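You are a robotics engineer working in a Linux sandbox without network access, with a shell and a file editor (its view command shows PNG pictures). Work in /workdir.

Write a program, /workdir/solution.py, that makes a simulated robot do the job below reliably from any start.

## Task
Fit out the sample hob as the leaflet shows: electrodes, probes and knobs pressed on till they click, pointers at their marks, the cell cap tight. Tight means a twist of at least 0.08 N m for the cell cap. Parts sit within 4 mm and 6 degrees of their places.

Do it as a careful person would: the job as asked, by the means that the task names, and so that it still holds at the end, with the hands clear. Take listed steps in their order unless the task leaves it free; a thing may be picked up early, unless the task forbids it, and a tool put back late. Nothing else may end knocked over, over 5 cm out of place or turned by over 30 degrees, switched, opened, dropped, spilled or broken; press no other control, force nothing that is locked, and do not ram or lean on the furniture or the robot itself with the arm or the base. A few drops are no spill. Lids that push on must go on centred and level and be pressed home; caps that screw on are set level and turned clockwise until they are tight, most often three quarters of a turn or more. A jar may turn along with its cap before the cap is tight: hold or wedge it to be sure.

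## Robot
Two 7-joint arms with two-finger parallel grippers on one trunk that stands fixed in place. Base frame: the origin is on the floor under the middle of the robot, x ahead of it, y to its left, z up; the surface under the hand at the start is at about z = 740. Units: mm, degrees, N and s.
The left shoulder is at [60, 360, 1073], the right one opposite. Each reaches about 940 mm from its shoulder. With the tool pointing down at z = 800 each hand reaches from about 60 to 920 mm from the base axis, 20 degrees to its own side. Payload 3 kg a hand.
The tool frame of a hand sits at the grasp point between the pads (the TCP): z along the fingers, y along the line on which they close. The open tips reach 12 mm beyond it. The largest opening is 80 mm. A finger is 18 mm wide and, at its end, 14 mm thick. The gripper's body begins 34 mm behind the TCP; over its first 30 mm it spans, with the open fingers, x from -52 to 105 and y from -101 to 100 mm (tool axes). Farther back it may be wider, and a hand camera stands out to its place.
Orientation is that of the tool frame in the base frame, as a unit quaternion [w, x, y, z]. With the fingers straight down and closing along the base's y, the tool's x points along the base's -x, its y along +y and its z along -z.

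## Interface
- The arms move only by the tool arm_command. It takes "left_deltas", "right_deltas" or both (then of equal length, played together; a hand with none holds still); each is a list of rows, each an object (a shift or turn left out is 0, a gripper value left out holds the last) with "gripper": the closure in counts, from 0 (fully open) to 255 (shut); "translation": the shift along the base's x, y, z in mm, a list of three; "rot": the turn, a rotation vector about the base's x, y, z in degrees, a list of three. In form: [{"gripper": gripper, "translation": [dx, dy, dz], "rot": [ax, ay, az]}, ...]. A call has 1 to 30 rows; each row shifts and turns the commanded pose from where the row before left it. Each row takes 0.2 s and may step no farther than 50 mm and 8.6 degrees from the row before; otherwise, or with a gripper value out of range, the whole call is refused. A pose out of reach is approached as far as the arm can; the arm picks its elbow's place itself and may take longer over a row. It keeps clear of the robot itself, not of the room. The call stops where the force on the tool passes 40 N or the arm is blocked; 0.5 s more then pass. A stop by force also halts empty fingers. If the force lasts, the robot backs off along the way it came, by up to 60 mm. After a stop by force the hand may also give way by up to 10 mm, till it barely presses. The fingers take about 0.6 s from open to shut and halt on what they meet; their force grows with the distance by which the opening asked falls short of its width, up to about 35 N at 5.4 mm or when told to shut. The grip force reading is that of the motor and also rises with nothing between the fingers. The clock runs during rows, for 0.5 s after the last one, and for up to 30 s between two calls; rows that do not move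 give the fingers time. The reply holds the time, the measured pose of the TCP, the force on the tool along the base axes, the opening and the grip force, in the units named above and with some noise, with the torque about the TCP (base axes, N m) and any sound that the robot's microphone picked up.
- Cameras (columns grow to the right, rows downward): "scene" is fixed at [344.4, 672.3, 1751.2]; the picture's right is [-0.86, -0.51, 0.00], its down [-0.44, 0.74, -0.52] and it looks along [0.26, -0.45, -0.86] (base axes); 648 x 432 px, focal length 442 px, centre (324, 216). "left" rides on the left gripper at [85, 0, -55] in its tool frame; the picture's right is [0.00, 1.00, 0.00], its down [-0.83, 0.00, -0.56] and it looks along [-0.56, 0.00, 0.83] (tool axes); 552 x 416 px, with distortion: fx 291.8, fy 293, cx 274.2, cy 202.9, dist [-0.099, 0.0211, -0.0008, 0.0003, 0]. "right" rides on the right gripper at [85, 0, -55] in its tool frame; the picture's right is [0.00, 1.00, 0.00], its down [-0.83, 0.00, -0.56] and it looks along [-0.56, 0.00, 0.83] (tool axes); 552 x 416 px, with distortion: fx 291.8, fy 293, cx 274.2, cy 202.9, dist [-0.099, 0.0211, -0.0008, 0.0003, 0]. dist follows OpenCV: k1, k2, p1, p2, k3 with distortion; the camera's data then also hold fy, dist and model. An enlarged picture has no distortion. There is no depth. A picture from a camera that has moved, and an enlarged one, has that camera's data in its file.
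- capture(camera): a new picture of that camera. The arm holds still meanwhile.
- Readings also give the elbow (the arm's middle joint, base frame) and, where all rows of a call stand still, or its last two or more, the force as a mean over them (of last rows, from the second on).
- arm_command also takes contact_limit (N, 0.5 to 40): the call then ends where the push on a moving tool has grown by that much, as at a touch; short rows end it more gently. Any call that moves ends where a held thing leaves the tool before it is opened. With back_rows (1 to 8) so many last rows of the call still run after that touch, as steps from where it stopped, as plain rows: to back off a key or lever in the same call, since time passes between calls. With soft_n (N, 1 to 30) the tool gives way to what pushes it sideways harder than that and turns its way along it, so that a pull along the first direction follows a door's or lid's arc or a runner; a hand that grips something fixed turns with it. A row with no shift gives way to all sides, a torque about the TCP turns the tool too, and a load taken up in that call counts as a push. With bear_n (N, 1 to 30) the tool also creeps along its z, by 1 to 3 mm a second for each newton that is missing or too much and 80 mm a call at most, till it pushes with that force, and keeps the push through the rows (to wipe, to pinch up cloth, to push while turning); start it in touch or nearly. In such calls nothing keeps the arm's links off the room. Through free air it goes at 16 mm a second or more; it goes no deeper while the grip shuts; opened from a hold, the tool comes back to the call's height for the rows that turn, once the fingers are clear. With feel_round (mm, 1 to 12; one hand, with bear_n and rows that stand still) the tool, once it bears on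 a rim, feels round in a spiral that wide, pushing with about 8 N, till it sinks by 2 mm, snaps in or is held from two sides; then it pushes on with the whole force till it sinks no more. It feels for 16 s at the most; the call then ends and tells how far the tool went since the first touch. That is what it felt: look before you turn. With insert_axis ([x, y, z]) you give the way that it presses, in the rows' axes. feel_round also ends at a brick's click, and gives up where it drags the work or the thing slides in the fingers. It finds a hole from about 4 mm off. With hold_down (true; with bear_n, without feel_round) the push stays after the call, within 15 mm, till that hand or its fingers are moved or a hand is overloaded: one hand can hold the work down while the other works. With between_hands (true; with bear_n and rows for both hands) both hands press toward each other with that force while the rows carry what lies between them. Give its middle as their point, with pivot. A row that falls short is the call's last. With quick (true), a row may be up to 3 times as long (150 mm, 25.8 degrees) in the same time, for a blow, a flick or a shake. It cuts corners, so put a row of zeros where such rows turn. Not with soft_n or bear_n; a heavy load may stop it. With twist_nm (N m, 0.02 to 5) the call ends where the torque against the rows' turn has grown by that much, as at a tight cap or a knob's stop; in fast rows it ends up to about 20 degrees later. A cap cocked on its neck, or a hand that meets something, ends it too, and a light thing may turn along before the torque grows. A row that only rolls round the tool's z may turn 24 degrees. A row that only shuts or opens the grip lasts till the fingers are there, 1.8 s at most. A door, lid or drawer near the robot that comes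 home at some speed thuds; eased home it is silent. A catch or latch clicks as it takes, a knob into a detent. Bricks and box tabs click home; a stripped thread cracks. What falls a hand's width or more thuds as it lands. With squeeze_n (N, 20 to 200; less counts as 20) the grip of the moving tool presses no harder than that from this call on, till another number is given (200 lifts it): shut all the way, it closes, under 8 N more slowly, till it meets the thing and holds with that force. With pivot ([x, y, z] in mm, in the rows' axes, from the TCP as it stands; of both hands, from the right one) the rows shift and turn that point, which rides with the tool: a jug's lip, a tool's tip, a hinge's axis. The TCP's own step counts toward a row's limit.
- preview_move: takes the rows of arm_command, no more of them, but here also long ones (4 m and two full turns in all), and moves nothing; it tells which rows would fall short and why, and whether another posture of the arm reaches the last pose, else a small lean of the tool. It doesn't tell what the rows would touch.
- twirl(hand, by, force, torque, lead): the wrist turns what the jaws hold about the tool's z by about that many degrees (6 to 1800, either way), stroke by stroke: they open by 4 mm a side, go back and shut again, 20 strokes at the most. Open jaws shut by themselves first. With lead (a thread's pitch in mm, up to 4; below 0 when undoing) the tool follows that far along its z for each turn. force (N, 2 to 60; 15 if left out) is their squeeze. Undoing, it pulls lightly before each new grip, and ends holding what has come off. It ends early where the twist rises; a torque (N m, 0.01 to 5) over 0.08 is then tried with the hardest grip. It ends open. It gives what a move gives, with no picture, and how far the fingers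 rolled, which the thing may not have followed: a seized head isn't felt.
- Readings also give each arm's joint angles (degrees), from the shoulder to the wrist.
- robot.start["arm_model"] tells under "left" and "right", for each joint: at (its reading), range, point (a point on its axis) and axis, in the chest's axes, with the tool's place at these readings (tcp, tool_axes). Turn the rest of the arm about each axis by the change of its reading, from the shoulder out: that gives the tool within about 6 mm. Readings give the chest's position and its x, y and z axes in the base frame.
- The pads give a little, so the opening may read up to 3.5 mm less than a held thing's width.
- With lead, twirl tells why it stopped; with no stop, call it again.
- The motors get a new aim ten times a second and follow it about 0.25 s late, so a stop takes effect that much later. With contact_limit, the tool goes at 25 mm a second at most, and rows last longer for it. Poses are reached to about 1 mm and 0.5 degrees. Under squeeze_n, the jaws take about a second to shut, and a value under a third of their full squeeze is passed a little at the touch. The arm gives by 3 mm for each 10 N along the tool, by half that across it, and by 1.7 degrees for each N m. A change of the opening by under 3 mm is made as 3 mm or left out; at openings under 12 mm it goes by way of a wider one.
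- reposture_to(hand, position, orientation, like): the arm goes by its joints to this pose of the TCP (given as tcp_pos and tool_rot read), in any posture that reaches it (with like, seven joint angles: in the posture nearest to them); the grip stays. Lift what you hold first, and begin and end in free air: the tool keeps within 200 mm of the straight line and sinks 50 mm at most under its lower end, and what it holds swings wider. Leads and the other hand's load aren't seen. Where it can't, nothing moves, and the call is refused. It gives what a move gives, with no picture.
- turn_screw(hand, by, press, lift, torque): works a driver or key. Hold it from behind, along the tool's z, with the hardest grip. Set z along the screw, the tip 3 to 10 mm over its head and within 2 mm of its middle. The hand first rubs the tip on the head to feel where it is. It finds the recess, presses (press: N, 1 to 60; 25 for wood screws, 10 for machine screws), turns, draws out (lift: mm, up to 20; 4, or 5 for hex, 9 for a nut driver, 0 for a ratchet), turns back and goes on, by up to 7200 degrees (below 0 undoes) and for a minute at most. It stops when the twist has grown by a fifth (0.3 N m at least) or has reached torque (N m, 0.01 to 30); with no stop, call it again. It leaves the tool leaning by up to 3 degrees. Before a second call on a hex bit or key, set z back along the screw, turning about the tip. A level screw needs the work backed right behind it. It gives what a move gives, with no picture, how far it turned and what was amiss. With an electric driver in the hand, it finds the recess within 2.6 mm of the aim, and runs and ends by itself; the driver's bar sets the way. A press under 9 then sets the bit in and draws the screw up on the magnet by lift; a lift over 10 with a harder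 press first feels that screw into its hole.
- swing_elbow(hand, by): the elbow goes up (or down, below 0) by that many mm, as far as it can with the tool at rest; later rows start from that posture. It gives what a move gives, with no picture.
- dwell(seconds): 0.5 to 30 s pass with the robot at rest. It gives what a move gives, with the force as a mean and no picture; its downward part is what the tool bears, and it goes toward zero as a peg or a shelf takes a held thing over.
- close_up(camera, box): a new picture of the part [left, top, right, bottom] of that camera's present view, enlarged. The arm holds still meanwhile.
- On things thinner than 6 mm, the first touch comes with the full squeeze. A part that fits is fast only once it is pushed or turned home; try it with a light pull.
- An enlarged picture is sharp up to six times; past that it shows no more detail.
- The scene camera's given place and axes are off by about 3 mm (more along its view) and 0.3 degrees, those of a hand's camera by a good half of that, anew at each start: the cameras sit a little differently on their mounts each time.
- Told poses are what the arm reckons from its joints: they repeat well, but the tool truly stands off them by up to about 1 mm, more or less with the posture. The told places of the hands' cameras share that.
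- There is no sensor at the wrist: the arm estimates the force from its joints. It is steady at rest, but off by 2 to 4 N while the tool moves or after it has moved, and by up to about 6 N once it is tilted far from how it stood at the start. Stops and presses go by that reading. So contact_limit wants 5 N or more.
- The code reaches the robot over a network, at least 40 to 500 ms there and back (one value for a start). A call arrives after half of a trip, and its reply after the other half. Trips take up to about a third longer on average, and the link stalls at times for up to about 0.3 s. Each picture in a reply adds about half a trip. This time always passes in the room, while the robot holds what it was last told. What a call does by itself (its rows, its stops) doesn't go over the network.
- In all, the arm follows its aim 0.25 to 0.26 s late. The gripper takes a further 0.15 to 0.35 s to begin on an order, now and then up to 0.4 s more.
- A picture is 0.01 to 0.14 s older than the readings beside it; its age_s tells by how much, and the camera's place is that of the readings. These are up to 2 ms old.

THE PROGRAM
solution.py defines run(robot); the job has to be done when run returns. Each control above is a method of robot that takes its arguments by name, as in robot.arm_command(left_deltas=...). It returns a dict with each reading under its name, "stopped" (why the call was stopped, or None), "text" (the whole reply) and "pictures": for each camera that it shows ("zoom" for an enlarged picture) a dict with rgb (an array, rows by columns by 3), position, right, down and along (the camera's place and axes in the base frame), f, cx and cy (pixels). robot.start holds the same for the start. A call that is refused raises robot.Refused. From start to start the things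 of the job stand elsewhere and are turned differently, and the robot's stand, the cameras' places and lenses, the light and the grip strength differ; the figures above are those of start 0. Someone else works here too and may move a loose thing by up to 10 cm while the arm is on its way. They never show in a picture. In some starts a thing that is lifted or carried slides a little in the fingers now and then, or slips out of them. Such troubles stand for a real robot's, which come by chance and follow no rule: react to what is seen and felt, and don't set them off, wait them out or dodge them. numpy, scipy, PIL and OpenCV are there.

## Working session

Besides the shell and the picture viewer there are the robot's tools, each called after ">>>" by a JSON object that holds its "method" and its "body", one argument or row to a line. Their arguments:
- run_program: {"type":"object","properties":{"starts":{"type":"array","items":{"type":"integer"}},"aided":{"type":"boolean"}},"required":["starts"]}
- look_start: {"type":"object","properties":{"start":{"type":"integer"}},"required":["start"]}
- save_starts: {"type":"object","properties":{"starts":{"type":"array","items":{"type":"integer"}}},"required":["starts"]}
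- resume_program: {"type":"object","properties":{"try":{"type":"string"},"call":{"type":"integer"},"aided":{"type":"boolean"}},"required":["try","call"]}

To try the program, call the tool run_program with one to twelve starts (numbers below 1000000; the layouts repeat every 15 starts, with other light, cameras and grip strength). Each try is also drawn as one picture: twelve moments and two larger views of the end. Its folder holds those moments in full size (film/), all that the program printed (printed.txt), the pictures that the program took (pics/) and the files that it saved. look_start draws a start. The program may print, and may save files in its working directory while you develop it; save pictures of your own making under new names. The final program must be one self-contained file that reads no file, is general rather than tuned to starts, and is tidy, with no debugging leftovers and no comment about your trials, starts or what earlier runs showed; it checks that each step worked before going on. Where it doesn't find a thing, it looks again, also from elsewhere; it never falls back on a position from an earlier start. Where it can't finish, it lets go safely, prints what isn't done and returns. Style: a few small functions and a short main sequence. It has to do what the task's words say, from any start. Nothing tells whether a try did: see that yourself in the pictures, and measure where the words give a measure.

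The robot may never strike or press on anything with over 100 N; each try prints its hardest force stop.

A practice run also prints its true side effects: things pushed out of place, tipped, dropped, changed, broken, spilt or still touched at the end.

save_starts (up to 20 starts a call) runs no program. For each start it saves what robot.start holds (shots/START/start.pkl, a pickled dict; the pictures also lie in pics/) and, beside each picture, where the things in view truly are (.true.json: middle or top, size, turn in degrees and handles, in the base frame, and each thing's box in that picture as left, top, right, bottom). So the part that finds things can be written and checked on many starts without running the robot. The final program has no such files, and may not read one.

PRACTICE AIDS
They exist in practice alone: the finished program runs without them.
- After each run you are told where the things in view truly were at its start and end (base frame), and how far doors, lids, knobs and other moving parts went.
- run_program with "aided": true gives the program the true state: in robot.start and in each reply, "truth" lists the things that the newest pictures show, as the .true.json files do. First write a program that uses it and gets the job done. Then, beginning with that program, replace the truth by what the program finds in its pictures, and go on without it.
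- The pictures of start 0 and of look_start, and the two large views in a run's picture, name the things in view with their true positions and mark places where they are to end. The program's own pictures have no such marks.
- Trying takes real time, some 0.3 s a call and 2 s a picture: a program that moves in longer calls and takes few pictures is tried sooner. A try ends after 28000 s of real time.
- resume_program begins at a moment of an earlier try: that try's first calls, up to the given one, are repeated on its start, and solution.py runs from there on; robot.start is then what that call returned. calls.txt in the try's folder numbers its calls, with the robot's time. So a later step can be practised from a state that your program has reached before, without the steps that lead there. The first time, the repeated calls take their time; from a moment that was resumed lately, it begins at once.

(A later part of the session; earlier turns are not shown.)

```bash
cd /workdir && wc -l src/*.py && cat src/a_head.py src/b_vision.py
```

```text
  143 src/a_head.py
  209 src/b_vision.py
  148 src/c_arm.py
  252 src/d_bench.py
  167 src/e_find.py
  310 src/f_job.py
   46 src/z_dev.py
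 1275 total
"""Fits out the sample hob, step by step in the order of its leaflet.

Lengths are in mm and angles in degrees.  A hand pose is the array (x, y, z, yaw, lean x,
lean y); its lean points the way that the fingertips stand off the vertical.  The place of
a thing is the middle of its foot.
"""
from contextlib import suppress
from dataclasses import KW_ONLY, dataclass, field
from functools import cached_property
from itertools import chain, product

import cv2
import numpy as np
from scipy.ndimage import map_coordinates
from scipy.optimize import least_squares
from scipy.spatial.transform import Rotation


class Setback(Exception):
    """A step didn't go as planned."""


# ------------------------------------------------------------------ geometry

def polar(radius, angle, z=0.0):
    a = np.radians(angle)
    return np.stack(np.broadcast_arrays(radius * np.cos(a), radius * np.sin(a), z), -1)


def bearing(vector):
    return np.degrees(np.arctan2(vector[1], vector[0]))


def wrap(angle, period=360):
    return (angle + period / 2) % period - period / 2


def grid(*axes):
    return np.stack(np.meshgrid(*axes, indexing="ij"), -1).reshape(-1, len(axes)).astype(float)


def span(half, step):
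    return np.arange(-(half // step), half // step + 1) * step


def rotation(vector):
    return Rotation.from_rotvec(vector, degrees=True).as_matrix()


def spun(yaw):
    return rotation([0, 0, yaw])


def axes_of(pose):
    return rotation([pose[5], -pose[4], 0]) @ spun(pose[3]) @ np.diag([-1, 1, -1])


def pose_at(point, heading=0, tilt=0, spin=0, tool_point=(0, 0, 0)):
    """The pose that has tool_point at point and leans by tilt towards heading."""
    pose = np.r_[point, heading + spin, polar(tilt, heading)[:2]].astype(float)
    pose[:3] -= axes_of(pose) @ tool_point
    return pose


def pose_from(point, axes):
    lean = polar(np.degrees(np.arccos(min(1, -axes[2, 2]))), bearing(axes[:, 2]))[:2]
    yaw = -bearing((axes_of(np.r_[0, 0, 0, 0, lean]).T @ axes)[:, 0])
    return np.r_[point, yaw, lean]


def tipped(pose, turn, about):
    return pose_from(about + turn @ (pose[:3] - about), turn @ axes_of(pose))


def tilt_of(axes):
    return np.degrees(np.arccos(np.clip(axes[2, 2], -1, 1)))


def leaning(tilt, heading):
    """The turn that takes an upright thing's top towards heading."""
    return rotation(polar(tilt, heading + 90))


def shifted(pose, by):
    return pose + np.r_[by, 0, 0, 0]


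def raised(pose, by):
    return shifted(pose, (0, 0, by))


# ------------------------------------------------------------------ the hob and its parts

@dataclass(eq=False)
class Shape:
    """A turned shape; its profile of (radius, height) runs anticlockwise."""
    name: str
    colour: str
    profile: list
    marks: list = ()
    mark_colour: str = ""
    period: int = 0

    def __post_init__(self):
        self.profile = np.array(self.profile, float)
        self.radius, self.height = self.profile.max(0)
        self.bore = self.profile[:, 0].min()
        section = np.zeros((int(self.height * 4) + 3, int(self.radius * 4) + 3), np.uint8)
        cv2.fillPoly(section, [np.int32(self.profile * 4 + .5)], 1)
        self.section = cv2.erode(section, np.ones((3, 3), np.uint8)) > 0
        self.tops = (section * np.arange(len(section))[:, None]).max(0) / 4

    def contains(self, points):
        r = np.minimum(np.hypot(points[..., 0], points[..., 1]) * 4 + .5, len(self.tops) - 1)
        z = np.clip(points[..., 2] * 4 + .5, -1, len(self.section) - 1)
        return self.section[np.floor(z).astype(int), r.astype(int)]


ROD = [(0, 0), (2.2, 0), (2.5, 8.5), (5.45, 8.5), (5.45, 12.6), (5.45, 36.1)]
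PROBE = Shape("flame probe", "copper", ROD + [(2.9, 36.1), (1.8, 43), (0, 43)])
ELECTRODE = Shape("electrode", "light", ROD + [(1.1, 36.1), (.6, 43), (0, 43)])
CENTRE_CAP = Shape("centre cap", "gold", [(0, 0), (14, 0), (14, 15), (13, 16), (0, 16)])
PAN = Shape("drip pan", "light", [(40, 0), (70, 0), (70, 14.4), (67.3, 14.4), (67.3, 3), (40, 3)])
CROWN = Shape("crown", "light", [(29.3, 0), (33, 0), (33, 7), (44, 7), (44, 19), (32, 19),
                                 (32, 26), (29.3, 26)])
RING = Shape("flame ring", "gold", [(35.5, 0), (45, 0), (45, 12.8), (33.8, 12.8), (33.8, 1.7)])
SUPPORT = Shape("pan support", "dark", [(71.6, 0), (78.3, 0), (78.3, 10.4), (71.6, 10.4)],
                [(r, 58) for r in (49, 56, 63, 70, 75)], "dark", 90)
CELL = Shape("cell", "copper", [(0, 0), (7, 0), (7, 33.3), (7, 47.4), (2.6, 47.4), (2.6, 50), (0, 50)])
CELL_CAP = Shape("cell cap", "red", [(0, 0), (16, 0), (16, 26), (15, 27), (0, 27)])
SEAL = Shape("knob seal", "light", [(4.7, 0), (22, 0), (22, 6), (5.5, 6), (4.7, 5)])
KNOB = Shape("knob", "dark", [(0, 0), (18, 0), (18, 21), (16, 23), (0, 23)],
             [(r, 23) for r in (10, 12, 14, 16)], "warm", 360)
BURNER = Shape("burner", "dark", [(0, 0), (39, 0), (39, 12), (34, 12), (34, .3), (9, .3),
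                                  (9, 33), (8, 34), (0, 34)])
NECK = Shape("neck", "dark", [(7.6, 0), (11.5, 0), (11.5, 12), (7.6, 12)])
HOLDER = Shape("holder", "light", [(0, 0), (12, 0), (12, 16), (0, 16)])
SHAFT = Shape("shaft", "gold", [(0, 0), (4, 0), (4, 20), (3, 21), (0, 21)])

SLENDER = (PROBE, ELECTRODE, CELL)
CLICKING = (PROBE, ELECTRODE, KNOB)
LEAFLET = [(PROBE, ELECTRODE), (CENTRE_CAP, PAN), (CROWN,), (RING,), (SUPPORT,), (CELL,),
           (CELL_CAP,), (SEAL,), (KNOB,)]


# ------------------------------------------------------------------ vision

CAMERA_AT = np.array([85, 0, -55.])
CAMERA_AXES = np.array([[0, 1, 0], [-.827, 0, -.562], [-.562, 0, .827]])
MAT_TINT = np.array([.51, 1, .79])


class View:
    """A picture of a hand's camera, with the hand's pose and opening at that moment."""

    def __init__(self, picture, pose, opening, mount, mat=None):
        self.pose, self.opening = pose, opening
        self.rgb = cv2.GaussianBlur(np.float32(picture["rgb"]), (0, 0), 1) + 2
        u, _, vt = np.linalg.svd([picture["right"], picture["down"], picture["along"]])
        self.told = u @ vt, np.array(picture["position"], float)
        self.focal = np.array([picture["f"], picture.get("fy", picture["f"])])
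        self.centre = np.array([picture["cx"], picture["cy"]]) - .5
        self.distortion = picture.get("dist", [0] * 5)
        self.mount(mount)
        red, green, blue = self.rgb.transpose(2, 0, 1)
        greens = self.rgb[(green > 1.5 * red) & (green > blue) & (green > 50)]
        self.mat = np.median(greens, 0) if mat is None or len(greens) > .1 * red.size else mat

    def mount(self, error):
        """Corrects the camera's told place and axes by a shift and a turn."""
        axes, place = self.told
        self.axes, self.eye = rotation(error[3:]) @ axes, place + error[:3] @ axes

    def project(self, points):
        q = (points - self.eye) @ self.axes.T
        x, y = (np.clip(q[..., i] / np.maximum(q[..., 2], 1), -1.3, 1.3) for i in (0, 1))
        k1, k2, p1, p2, _ = self.distortion
        r2 = x * x + y * y
        gain = 1 + r2 * (k1 + r2 * k2) + 2 * (p1 * y + p2 * x)
        return np.stack([x * gain + p2 * r2, y * gain + p1 * r2], -1) * self.focal + self.centre

    def sample(self, image, points):
        """The values of image where points show, and 0 outside it."""
        uv = np.float32(self.project(points))
        rows = uv.reshape(-1, uv.shape[-2], 2)
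        parts = [cv2.remap(image, rows[i:i + 30000], None, cv2.INTER_LINEAR)
                 for i in range(0, len(rows), 30000)]
        return np.concatenate(parts).reshape(uv.shape[:-1] + image.shape[2:])

    @cached_property
    def clear(self):
        """1 in the picture, but 0 where the fingers show."""
        mask = np.ones(self.rgb.shape[:2], np.float32)
        for side in (1, -1):
            finger = (FINGER + [0, self.opening / 2, 0]) * [1, side, 1]
            corners = np.int32(self.project(self.pose[:3] + finger @ axes_of(self.pose).T))
            cv2.fillConvexPoly(mask, cv2.convexHull(corners), 0)
        return mask

    def colour(self, name):
        """Which pixels have that colour, with the green mat as the reference."""
        red, green, blue = np.log(self.rgb / self.mat * MAT_TINT).transpose(2, 0, 1)
        warmth, yellow = red - green, green - blue
        plain = (warmth > -.36) & (warmth < .25) & (yellow < .3)
        return self.clear * ({
            "light": plain & (green > -.4),
            "dark": (warmth > -.5) & (warmth < .3) & (green < -.45),
            "gold": (warmth > -.15) & (warmth < .45) & (yellow > .4),
            "copper": (warmth > .25) & (yellow > .15),
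            "red": (warmth > .6) & (yellow < .3),
            "warm": warmth > .4,
            "mat": warmth < -.4}[name])

    @cached_property
    def edges(self):
        """For each pixel that lies on an edge, the unit vector at twice that edge's angle."""
        gy, gx = np.gradient(np.log(self.rgb + 20), axis=(0, 1))
        doubled = np.stack([(gx * gx - gy * gy).sum(2), (2 * gx * gy).sum(2)], -1)
        return doubled / (np.linalg.norm(doubled, axis=2, keepdims=True) + .02 ** 2)

    def behind_fingers(self, points):
        x, y, z = np.moveaxis((points - self.pose[:3]) @ axes_of(self.pose), -1, 0)
        gap = abs(y) - self.opening / 2
        return (abs(x) < 11) & (gap > -1) & (gap < 17 - np.minimum(z, 0)) & (z < 14)


def colour_pattern(shape):
    """Rings of points on a shape's top, which have its colour, and beside it, which haven't."""
    turn = np.arange(0, 360, 15)
    radii = shape.bore + (shape.radius - shape.bore) * np.array([.3, .5, .7])
    on = np.vstack([polar(r, turn, shape.tops[int(r * 4)]) for r in radii])
    margin = 3 + .4 * shape.height
    radii = [r for r in (shape.radius + margin, shape.bore - margin) if r > 0]
    return on, np.vstack([polar(r, turn, shape.height / 2) for r in radii])


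def match_colour(view, colour, pattern, places):
    """How well a pattern's points show that colour, and lack it, at each of the places."""
    image = cv2.GaussianBlur(view.colour(colour), (0, 0), 1)
    on, off = (view.sample(image, places[:, None] + points).mean(1) for points in pattern)
    return on * (1 - off)


def peak(scores, places, within):
    """The middle of the highest hill of scores, and its height."""
    near = np.linalg.norm(places - places[scores.argmax()], axis=1) < within
    weights = near * np.maximum(scores - .9 * scores.max(), 0) + 1e-12
    return weights @ places / weights.sum(), scores.max()


def mark_angle(view, shape, place):
    """The way that a shape's pointer or arms point."""
    angles = np.arange(0, shape.period, .5)
    turns = angles[:, None] + np.arange(0, 360, shape.period)
    points = np.hstack([polar(r, turns, z) for r, z in shape.marks]) + place
    share = view.sample(view.colour(shape.mark_colour), points).mean(1)
    if share.max() < .4:
        raise Setback(f"can't see how the {shape.name} is turned")
    weights = np.maximum(share - .7 * share.max(), 0)
    return bearing(weights @ polar(1, angles * 360 / shape.period)) * shape.period / 360


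def visible_rims(view, shape, place, axes):
    """Points on those edges of a shape that show in a view, and their directions."""
    eye, points, along = (view.eye - place) @ axes, [], []
    for (radius, z), (next_radius, next_z) in zip(shape.profile, np.roll(shape.profile, -1, 0)):
        turn = np.linspace(0, 360, int(min(6 * radius, 84)), endpoint=False)
        points.append(polar(radius, turn, z))
        along.append(polar(1, turn + 90))
        if 0 < radius == next_radius < np.hypot(*eye[:2]):
            sides = bearing(eye) + np.array([-1, 1]) * np.degrees(np.arccos(radius / np.hypot(*eye[:2])))
            points.append(polar(radius, *grid(sides, np.arange(z + 1, next_z, 1.5)).T))
            along.append(np.tile([0, 0, 1], (len(points[-1]), 1)))
    points, along = np.vstack(points), np.vstack(along)
    sight = eye - points
    sight /= np.linalg.norm(sight, axis=1, keepdims=True)
    rays = points[:, None] + np.geomspace(1, 70, 40)[:, None] * sight[:, None]
    hidden = shape.contains(rays) | view.behind_fingers(place + rays @ axes.T)
    uv = view.project(place + points @ axes.T)
    shown = ~hidden.any(1) & (uv > 4).all(1) & (uv < np.subtract(view.rgb.shape[1::-1], 5)).all(1)
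    return points[shown], along[shown]


def image_normals(view, points, along):
    step = view.project(points + .01 * along) - view.project(points)
    return step[:, ::-1] * [1, -1] / np.linalg.norm(step, axis=1, keepdims=True)


def pixel_size(view, place):
    return (place - view.eye) @ view.axes[2] / view.focal[0]


def match_edges(view, shape, places, blur, axes=np.eye(3)):
    """How well a shape's edges agree with the picture's, at each of the places."""
    middle = places.mean(0)
    points, along = (a @ axes.T for a in visible_rims(view, shape, middle, axes))
    if len(points) < 12:
        return np.zeros(len(places))
    nx, ny = image_normals(view, middle + points, along).T
    edges = cv2.GaussianBlur(view.edges, (0, 0), blur / pixel_size(view, middle))
    seen = view.sample(edges, places[:, None] + points)
    return (seen[..., 0] * (nx * nx - ny * ny) + seen[..., 1] * 2 * nx * ny).mean(1)


def nearest_edges(view, shape, place, axes, within):
    """Pairs a shape's edge points with the picture's edges next to them."""
    points, along = visible_rims(view, shape, place, axes)
    world = place + points @ axes.T
    normals = image_normals(view, world, along @ axes.T)
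    offsets = span(max(2.5, within / pixel_size(view, place)), .25)
    uv = view.project(world)[:, None] + offsets[:, None] * normals[:, None]
    shades = np.stack([map_coordinates(plane, [uv[..., 1], uv[..., 0]], order=1, mode="nearest")
                       for plane in np.log(view.rgb + 20).transpose(2, 0, 1)], -1)
    slopes = cv2.blur(np.linalg.norm(np.gradient(shades, .25, axis=1), axis=2), (5, 1))
    best, rows = slopes.argmax(1), np.arange(len(points))
    weights = np.clip(slopes[rows, best] / .04 - .25, 0, 1) * (best > 1) * (best < len(offsets) - 2)
    return points, uv[rows, best], normals, weights


@dataclass
class Fit:
    place: np.ndarray
    axes: np.ndarray
    mount: np.ndarray
    quality: float


def fit_shape(views, shape, place, axes, freedom, within=1.5):
    """Fits a shape to the edges in views.  Freedom tells how far off its x, y and z, its
    tilt, its scale and, if it goes on, the six numbers of the camera's mount may be."""
    freedom, level = np.insert(freedom, 3, freedom[3]), axes

    def unpack(x, scaled=True):
        values = np.r_[x * freedom, np.zeros(6)]
        for view in views if len(freedom) > 6 else ():
            view.mount(values[6:12])
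        turned = level @ rotation([*values[3:5], 0]) * (1 + values[5] * scaled)
        return place + values[:3], turned, values[6:12]

    def misses(x):
        at, axes, _ = unpack(x)
        return np.concatenate([((view.project(at + points @ axes.T) - uv) * normals).sum(1)
                               for view, (points, uv, normals, _) in zip(views, pairs)])

    x = np.zeros(len(freedom))
    for reach in within * np.array([1, .7, .45, .3, .3]):
        pairs = [nearest_edges(view, shape, *unpack(x)[:2], reach) for view in views]
        weights = np.concatenate([pair[3] for pair in pairs])
        x = least_squares(lambda x: np.r_[misses(x) * weights, x], x, loss="cauchy",
                          f_scale=.8, max_nfev=12).x
    agree = (abs(misses(x)) < 1.2) & (weights > .1)
    return Fit(*unpack(x, False), agree.sum() / max(len(agree), 20))
```

```bash
cd /workdir && cat src/c_arm.py src/d_bench.py
```

```text
# ------------------------------------------------------------------ the arms

TIP = 12.5
FULL_STRETCH = 717


def block(xs, ys, zs, step=12):
    """Points along the edges of a block."""
    points = grid(*(np.linspace(a, b, 2 + int(abs(b - a) / step)) for a, b in (xs, ys, zs)))
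    return points[((points == points.min(0)) | (points == points.max(0))).sum(1) >= 2]


PAD = grid(span(9, 1), [0], np.arange(-5, TIP + .1, .5))
FINGER = np.vstack([block((-9, 9), (0, 14), (-5, TIP), 5), block((-10, 10), (10, 26), (-30, -20))])
PALM = np.vstack([block((-22, 22), (-103, 103), (-100, -32), 9), block((-55, -30), (-18, 18), (-82, -42)),
                  block((74, 114), (-14, 14), (-84, -46)), block((-45, 45), (-45, 45), (-150, -100), 30)])
WRIST = np.array([(x, y, -np.sqrt(60 ** 2 - x * x)) for x, y in grid(span(50, 25), span(130, 13))])


class Arm:
    def __init__(self, robot, side):
        self.robot, self.side, self.reply = robot, side, robot.start
        self.sign = 1 if side == "left" else -1
        self.shoulder = np.array([60, 360 * self.sign, 1073])
        self.mount, self.mat, self.load, self.clicked = np.zeros(6), None, None, False

    def reading(self, name):
        return np.array(self.reply[f"{self.side}_{name}"], float)

    @property
    def pose(self):
        axes = Rotation.from_quat(np.roll(self.reading("tool_rot"), -1)).as_matrix()
        return self.unwound(pose_from(self.reading("tcp_pos"), axes))

    @property
    def opening(self):
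        return float(self.reading("opening"))

    def wrist_turn(self, pose):
        """How far the last joint stands from the middle of its range in that pose."""
        return wrap(pose[3] - bearing(pose[:3] - self.shoulder) + 45 * self.sign)

    def unwound(self, pose):
        yaw = self.wrist_turn(pose) + bearing(pose[:3] - self.shoulder) - 45 * self.sign
        return np.r_[pose[:3], yaw, pose[4:]]

    def wrist(self, pose):
        """The middle of the wrist in that pose, and the axis that it bends about."""
        along = axes_of(pose)[:, 2]
        across = np.cross(along, pose[:3] - self.shoulder)
        across /= np.linalg.norm(across)
        return pose[:3] - 207 * along - 88 * np.cross(across, along), across

    def stretch(self, pose):
        return np.linalg.norm(self.wrist(pose)[0] - self.shoulder)

    def points(self, pose, opening):
        """Points on the outside of the fingers, the hand and the wrist."""
        finger = FINGER + [0, opening / 2, 0]
        hand = np.vstack([PALM, finger, finger * [1, -1, 1]]) @ axes_of(pose).T + pose[:3]
        middle, across = self.wrist(pose)
        return np.vstack([hand, middle + WRIST @ [np.cross(across, [0, 0, 1]), across, [0, 0, 1]]])

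    def holds(self, width):
        return max(1, width - 9) < self.opening < width + 3 and self.reading("gripper_force") > 4

    def play(self, rows, **guard):
        """Plays rows.  Returns whether a touch ended them."""
        self.reply = self.robot.arm_command(**{f"{self.side}_deltas": rows}, **guard)
        self.clicked |= "snap" in self.reply["text"]
        stopped = self.reply["stopped"]
        if stopped and "as much as was asked" not in stopped and "feel_round" not in guard:
            raise Setback(stopped)
        return bool(stopped)

    def go(self, *poses, step=45, rest=0, opening=None, **guard):
        """Moves from the measured pose through the poses.  Returns whether a touch ended that."""
        path = [self.pose]
        for pose, stride in zip(map(self.unwound, poses), np.broadcast_to(step, len(poses))):
            change = pose - path[-1]
            count = max(np.linalg.norm(change[:3]) / stride, np.linalg.norm(change[3:]) / 8)
            path += list(np.linspace(path[-1], pose, int(np.ceil(count - .01)) + 1)[1:])
        path += [path[-1]] * rest
        for first in range(0, len(path) - 1, 30):
            leg = path[first:first + 31]
            rows = [{"translation": (b - a)[:3].tolist(),
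                     "rot": Rotation.from_matrix(axes_of(b) @ axes_of(a).T).as_rotvec(True).tolist()}
                    for a, b in zip(leg, leg[1:])]
            if opening is not None:
                rows[0]["gripper"] = round(255 * (1 - opening / 80))
            if self.play(rows, **guard):
                return True
        if "out of reach" in self.reply["text"] and np.linalg.norm(self.pose - path[-1]) > 5:
            raise Setback("a pose was out of reach")
        return False

    def rise(self, by, step=15):
        self.play([{"translation": [0, 0, step]}] * round(by / step))

    def lower(self, *poses, step):
        """Moves through the poses, but only as far as a touch."""
        return self.go(*poses, step=step, contact_limit=6 if self.stretch(poses[-1]) < 708 else 10)

    def feel_in(self):
        """Feels round for the hole that the foot of a held pin stands next to."""
        self.play([{}] * 2, bear_n=12, feel_round=3, insert_axis=[0, 0, -1])

    def grip(self, opening):
        self.play([{"gripper": round(255 * (1 - opening / 80))}])

    def untwist(self):
        """Brings the elbow back over the arm where the shoulder has wound up."""
        joints = self.reading("joint angles")
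        if max(abs(joints[0]) - 30, abs(joints[2])) > 65:
            note("UNTWIST", joints)
            self.go(np.r_[self.pose[:2], 1020, self.pose[3:]])
            with suppress(self.robot.Refused):
                self.reply = self.robot.reposture_to(
                    hand=self.side, position=self.reading("tcp_pos").tolist(),
                    orientation=self.reading("tool_rot").tolist(),
                    like=[0, abs(joints[1]), 0, joints[3], 0, *joints[5:]])

    def look(self, points=None):
        """A picture of the hand's camera; with points, an enlarged one that holds them."""
        if points is None:
            picture = self.robot.capture(camera=self.side)["pictures"][self.side]
        else:
            box = self.box_round(points)
            picture = self.robot.close_up(camera=self.side, box=box)["pictures"]["zoom"]
        view = View(picture, self.pose, self.opening, self.mount, self.mat)
        self.mat = view.mat
        return view

    def box_round(self, points):
        camera, pose = self.robot.start["pictures"][self.side], self.pose
        size = np.array(camera["rgb"].shape[1::-1])
        q = ((points - pose[:3]) @ axes_of(pose) - CAMERA_AT) @ CAMERA_AXES.T
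        uv = q[:, :2] / np.maximum(q[:, 2:], 20) * camera["f"] + [camera["cx"], camera["cy"]]
        half = size / 2 * np.clip((np.ptp(uv, axis=0) / size).max(), .2, .999)
        middle = np.clip((uv.min(0) + uv.max(0)) / 2, half + .1, size - half - .1)
        return np.r_[middle - half, middle + half].tolist()


def camera_pose(point, distance, heading, tilt, spin):
    """The pose from which the hand's camera has point in its middle."""
    return pose_at(point, heading, tilt, spin, CAMERA_AT + distance * CAMERA_AXES[2])


# ------------------------------------------------------------------ the bench

TABLE, HOB_HEIGHT = 740, 58


@dataclass
class Hold:
    """How a shape is gripped: at radius from its axis and between the heights low and high,
    across width, with the hand's heading turned by turn from the way to that spot.  The jaws
    open by gap more for taking it and by release for leaving it; they close to squeeze.  From
    drop above its seat downwards, it is on its guide."""
    radius: float
    low: float
    high: float
    width: float
    turn: float = 0
    tilts: tuple = (0,)
    gap: float = 12
    release: float = 9
    squeeze: float = 0
    drop: float = 4.5


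STEEP = (0, 10, 15, 20, 25, 30, 35, 40, 45)
HOLDS = {
    PROBE: Hold(0, 22, 36, 11, tilts=STEEP[:5]),
    ELECTRODE: Hold(0, 22, 36, 11, tilts=STEEP[:5]),
    CENTRE_CAP: Hold(0, 3, 15, 28, tilts=STEEP, drop=7),
    PAN: Hold(68.6, 4.5, 14, 3, turn=90, gap=16, release=11, drop=7),
    CROWN: Hold(0, 19.7, 26, 66, tilts=STEEP, gap=14, release=12),
    RING: Hold(39.5, 5.3, 13, 11, turn=90, release=6),
    SUPPORT: Hold(54, 44, 58, 6, turn=180, tilts=STEEP, gap=20, release=14, drop=7),
    CELL: Hold(0, 39.5, 48, 14),
    CELL_CAP: Hold(0, 9, 26, 32, tilts=STEEP),
    SEAL: Hold(0, .8, 6, 44, gap=14, release=8, squeeze=36, drop=15),
    KNOB: Hold(0, 5, 21, 36, drop=8),
}


@dataclass(eq=False)
class Thing:
    shape: Shape
    place: np.ndarray
    axes: np.ndarray = field(default_factory=lambda: np.eye(3))

    def bands(self):
        """Its upward faces as rows of x, y, inner radius, outer radius and height."""
        shape, (x, y, z) = self.shape, self.place
        faces = zip(shape.profile, np.roll(shape.profile, -1, 0))
        rows = [(x, y, b[0], a[0], z + max(a[1], b[1])) for a, b in faces if b[0] < a[0]]
        for (radius, height), turn in product(shape.marks, range(0, 360, shape.period or 360)):
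            rows.append((*(self.place + self.axes @ polar(radius, turn))[:2], 0, 4, z + height))
        return rows

    def outline(self, margin=0):
        """Rings of points round its foot and its top."""
        top = max([self.shape.height] + [z for _, z in self.shape.marks])
        rings = [polar(self.shape.radius + margin, np.arange(0, 360, 15), z) for z in (0, top)]
        return self.place + np.vstack(rings) @ self.axes.T


@dataclass(eq=False)
class Part(Thing):
    """A loose thing.  Its seat lies at offset from a fixture; slot is its place in the rack."""
    _: KW_ONLY
    arm: Arm
    fixture: Thing
    offset: np.ndarray = None
    seat_yaw: float = 0
    slot: np.ndarray = None
    fallen: bool = False
    seated: bool = False

    @property
    def seat(self):
        return Thing(self.shape, self.fixture.place + self.offset, spun(self.seat_yaw))

    def __str__(self):
        return f"{self.arm.side} hand's {self.shape.name}"


@dataclass
class Block:
    """A level block; middle lies on its top."""
    middle: np.ndarray
    yaw: float
    half: tuple

    def point(self, x, y, z=0):
        return self.middle + spun(self.yaw) @ [x, y, z]

    def covers(self, points, margin):
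        local = (points - self.middle) @ spun(self.yaw)
        return (abs(local[:, :2]) < np.add(self.half, margin)).all(1)


@dataclass
class Bench:
    """What is known of the work place."""
    arms: list
    hob: Block = None
    rack: Block = None
    things: list = field(default_factory=list)

    @property
    def table(self):
        return self.hob.middle[2] - HOB_HEIGHT

    def parts(self, *shapes):
        return [thing for thing in self.things if thing.shape in shapes]

    def relief(self, *without):
        """A function that gives the height of what stands within a margin of some points."""
        x, y, inner, outer, top = np.array(
            [band for thing in self.things if thing not in without for band in thing.bands()]).T

        def heights(points, margin):
            away = np.hypot(points[:, :1] - x, points[:, 1:2] - y)
            tops = np.where((away > inner - margin) & (away < outer + margin), top, self.table).max(1)
            for solid in (self.hob, self.rack):
                tops = np.maximum(tops, solid.middle[2] * solid.covers(points, margin))
            return tops
        return heights

    def spare_place(self, part):
        """The nearest free patch of table where a part can be stood aside."""
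        places = grid(np.arange(570, 790, 10), 100 + part.arm.sign * np.arange(200, 500, 10), [self.table])
        relief = self.relief(part)
        crowding = sum(relief(places, part.shape.radius + room) > self.table for room in (5, 20, 35, 55))
        distance = np.linalg.norm(places - part.place, axis=1)
        return places[np.argmin(1000 * crowding + distance)]


# ------------------------------------------------------------------ planning

def pose_cost(arm, pose, opening, relief):
    """How awkward a pose is: infinite out of reach or where the hand would touch something."""
    stretch = arm.stretch(pose)
    if stretch > FULL_STRETCH or abs(arm.wrist_turn(pose)) > 148:
        return np.inf
    cost, points = 1.5 * max(0, stretch - 695), arm.points(pose, opening)
    points = points[points[:, 2] < TABLE + 125]
    for margin, price in ((10, 3), (5, 8), (3, 15), (2, 15), (1, np.inf)):
        points = points[points[:, 2] < relief(points, margin) + .3]
        if not len(points):
            break
        cost += price
    return cost


@dataclass
class Plan:
    cost: float = np.inf
    pose: np.ndarray = None
    opening: float = 0


class Load:
    """A part in the hand, with its place and axes in the tool's frame."""

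    def __init__(self, part, pose):
        self.part = part
        self.set(part, pose)

    def set(self, thing, pose):
        tool = axes_of(pose)
        self.place, self.axes = (thing.place - pose[:3]) @ tool, tool.T @ thing.axes

    def at(self, pose):
        tool = axes_of(pose)
        return Thing(self.part.shape, pose[:3] + tool @ self.place, tool @ self.axes)

    def pose_for(self, place, axes):
        tool = axes @ self.axes.T
        return self.part.arm.unwound(pose_from(place - tool @ self.place, tool))


def plan_release(load, goal, period, relief, coming_from):
    """The handiest of the poses in which the load stands at goal, or turned on by a period."""
    arm, hold = load.part.arm, HOLDS[goal.shape]
    opening, best = hold.width + hold.release, Plan()
    for yaw in range(0, 360, period or 15):
        pose = load.pose_for(goal.place, spun(yaw) @ goal.axes)
        cost = pose_cost(arm, raised(pose, 4), opening, relief) + abs(pose[3] - coming_from[3]) / 60
        if cost < best.cost:
            best = Plan(cost, pose, opening)
    return best


def grasps(part, tilt, spin, short):
    """The poses all round a part in which the pads grip it, that far short of their middle."""
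    hold = HOLDS[part.shape]
    pad = PAD @ axes_of(pose_at((0, 0, 0), 0, tilt, spin)).T
    height = hold.low - pad[:, 2].min()
    lead = pad[pad[:, 2] + height < hold.high, 0].mean() + short
    for direction in range(0, 360, 90 if part.shape is SUPPORT else 15):
        heading = direction + hold.turn
        point = part.place + polar(hold.radius, direction, height) - polar(lead, heading)
        yield part.arm.unwound(tipped(pose_at(point, heading, tilt, spin), part.axes, part.place))


def plan_grip(bench, part, goal, without=()):
    """The handiest grasp for taking a part to goal."""
    arm, hold, best = part.arm, HOLDS[part.shape], Plan()
    relief = bench.relief(part, *without)
    for short, gap, tilt, spin in product((0, 3, 6), (hold.gap, 5), hold.tilts, (180, 0)):
        price = 6 * short + 20 * (gap < hold.gap) + (tilt / 3 if spin else tilt)
        if price > best.cost or short and hold.radius:
            continue
        opening = hold.width + gap
        plans = [Plan(price + pose_cost(arm, pose, opening, relief) + abs(pose[3] - arm.pose[3]) / 60,
                      pose, opening) for pose in grasps(part, tilt, spin, short)]
        for plan in sorted(plans, key=lambda plan: plan.cost)[:None if part.shape.period else 1]:
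            if plan.cost < best.cost:
                load = Load(part, plan.pose)
                plan.cost += plan_release(load, goal, part.shape.period, relief, plan.pose).cost
                best = min(best, plan, key=lambda plan: plan.cost)
    return best


def headroom(bench, arm, pose, margin):
    """How far the hand and its load stand above what lies within margin of them."""
    points, without = np.vstack([arm.points(pose, opening) for opening in (20, 80)]), []
    if arm.load:
        held, without = arm.load.at(pose), [arm.load.part]
        discs = [held.outline(-share * held.shape.radius) for share in (0, .3, .7, 1)]
        points = np.vstack([points, *discs])
    return (points[:, 2] - bench.relief(*without)(points, margin)).min()


def travel(bench, arm, pose, **options):
    """Takes the hand up, over everything in between, and down to pose."""
    start, pose = arm.pose, arm.unwound(pose)
    level = max(p[2] + 18 - headroom(bench, arm, p, 18) for p in np.linspace(start, pose, 24))
    arm.go(raised(start, max(0, level - start[2])), raised(pose, max(0, level - pose[2])), pose,
           **options)


def park(bench, arm):
    home = np.r_[620, 100 + 460 * arm.sign, 980, arm.pose[3], 0, 0]
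    home[3] += np.clip(arm.wrist_turn(home), -120, 120) - arm.wrist_turn(home)
    travel(bench, arm, home) if bench.hob else arm.go(home)


def call_up(bench, arm):
    """Takes the other arm out of this one's way."""
    for other in bench.arms:
        if other is not arm and (other.pose[2] < 970 or abs(other.pose[1] - 100) < 380):
            park(bench, other)
    arm.untwist()
```

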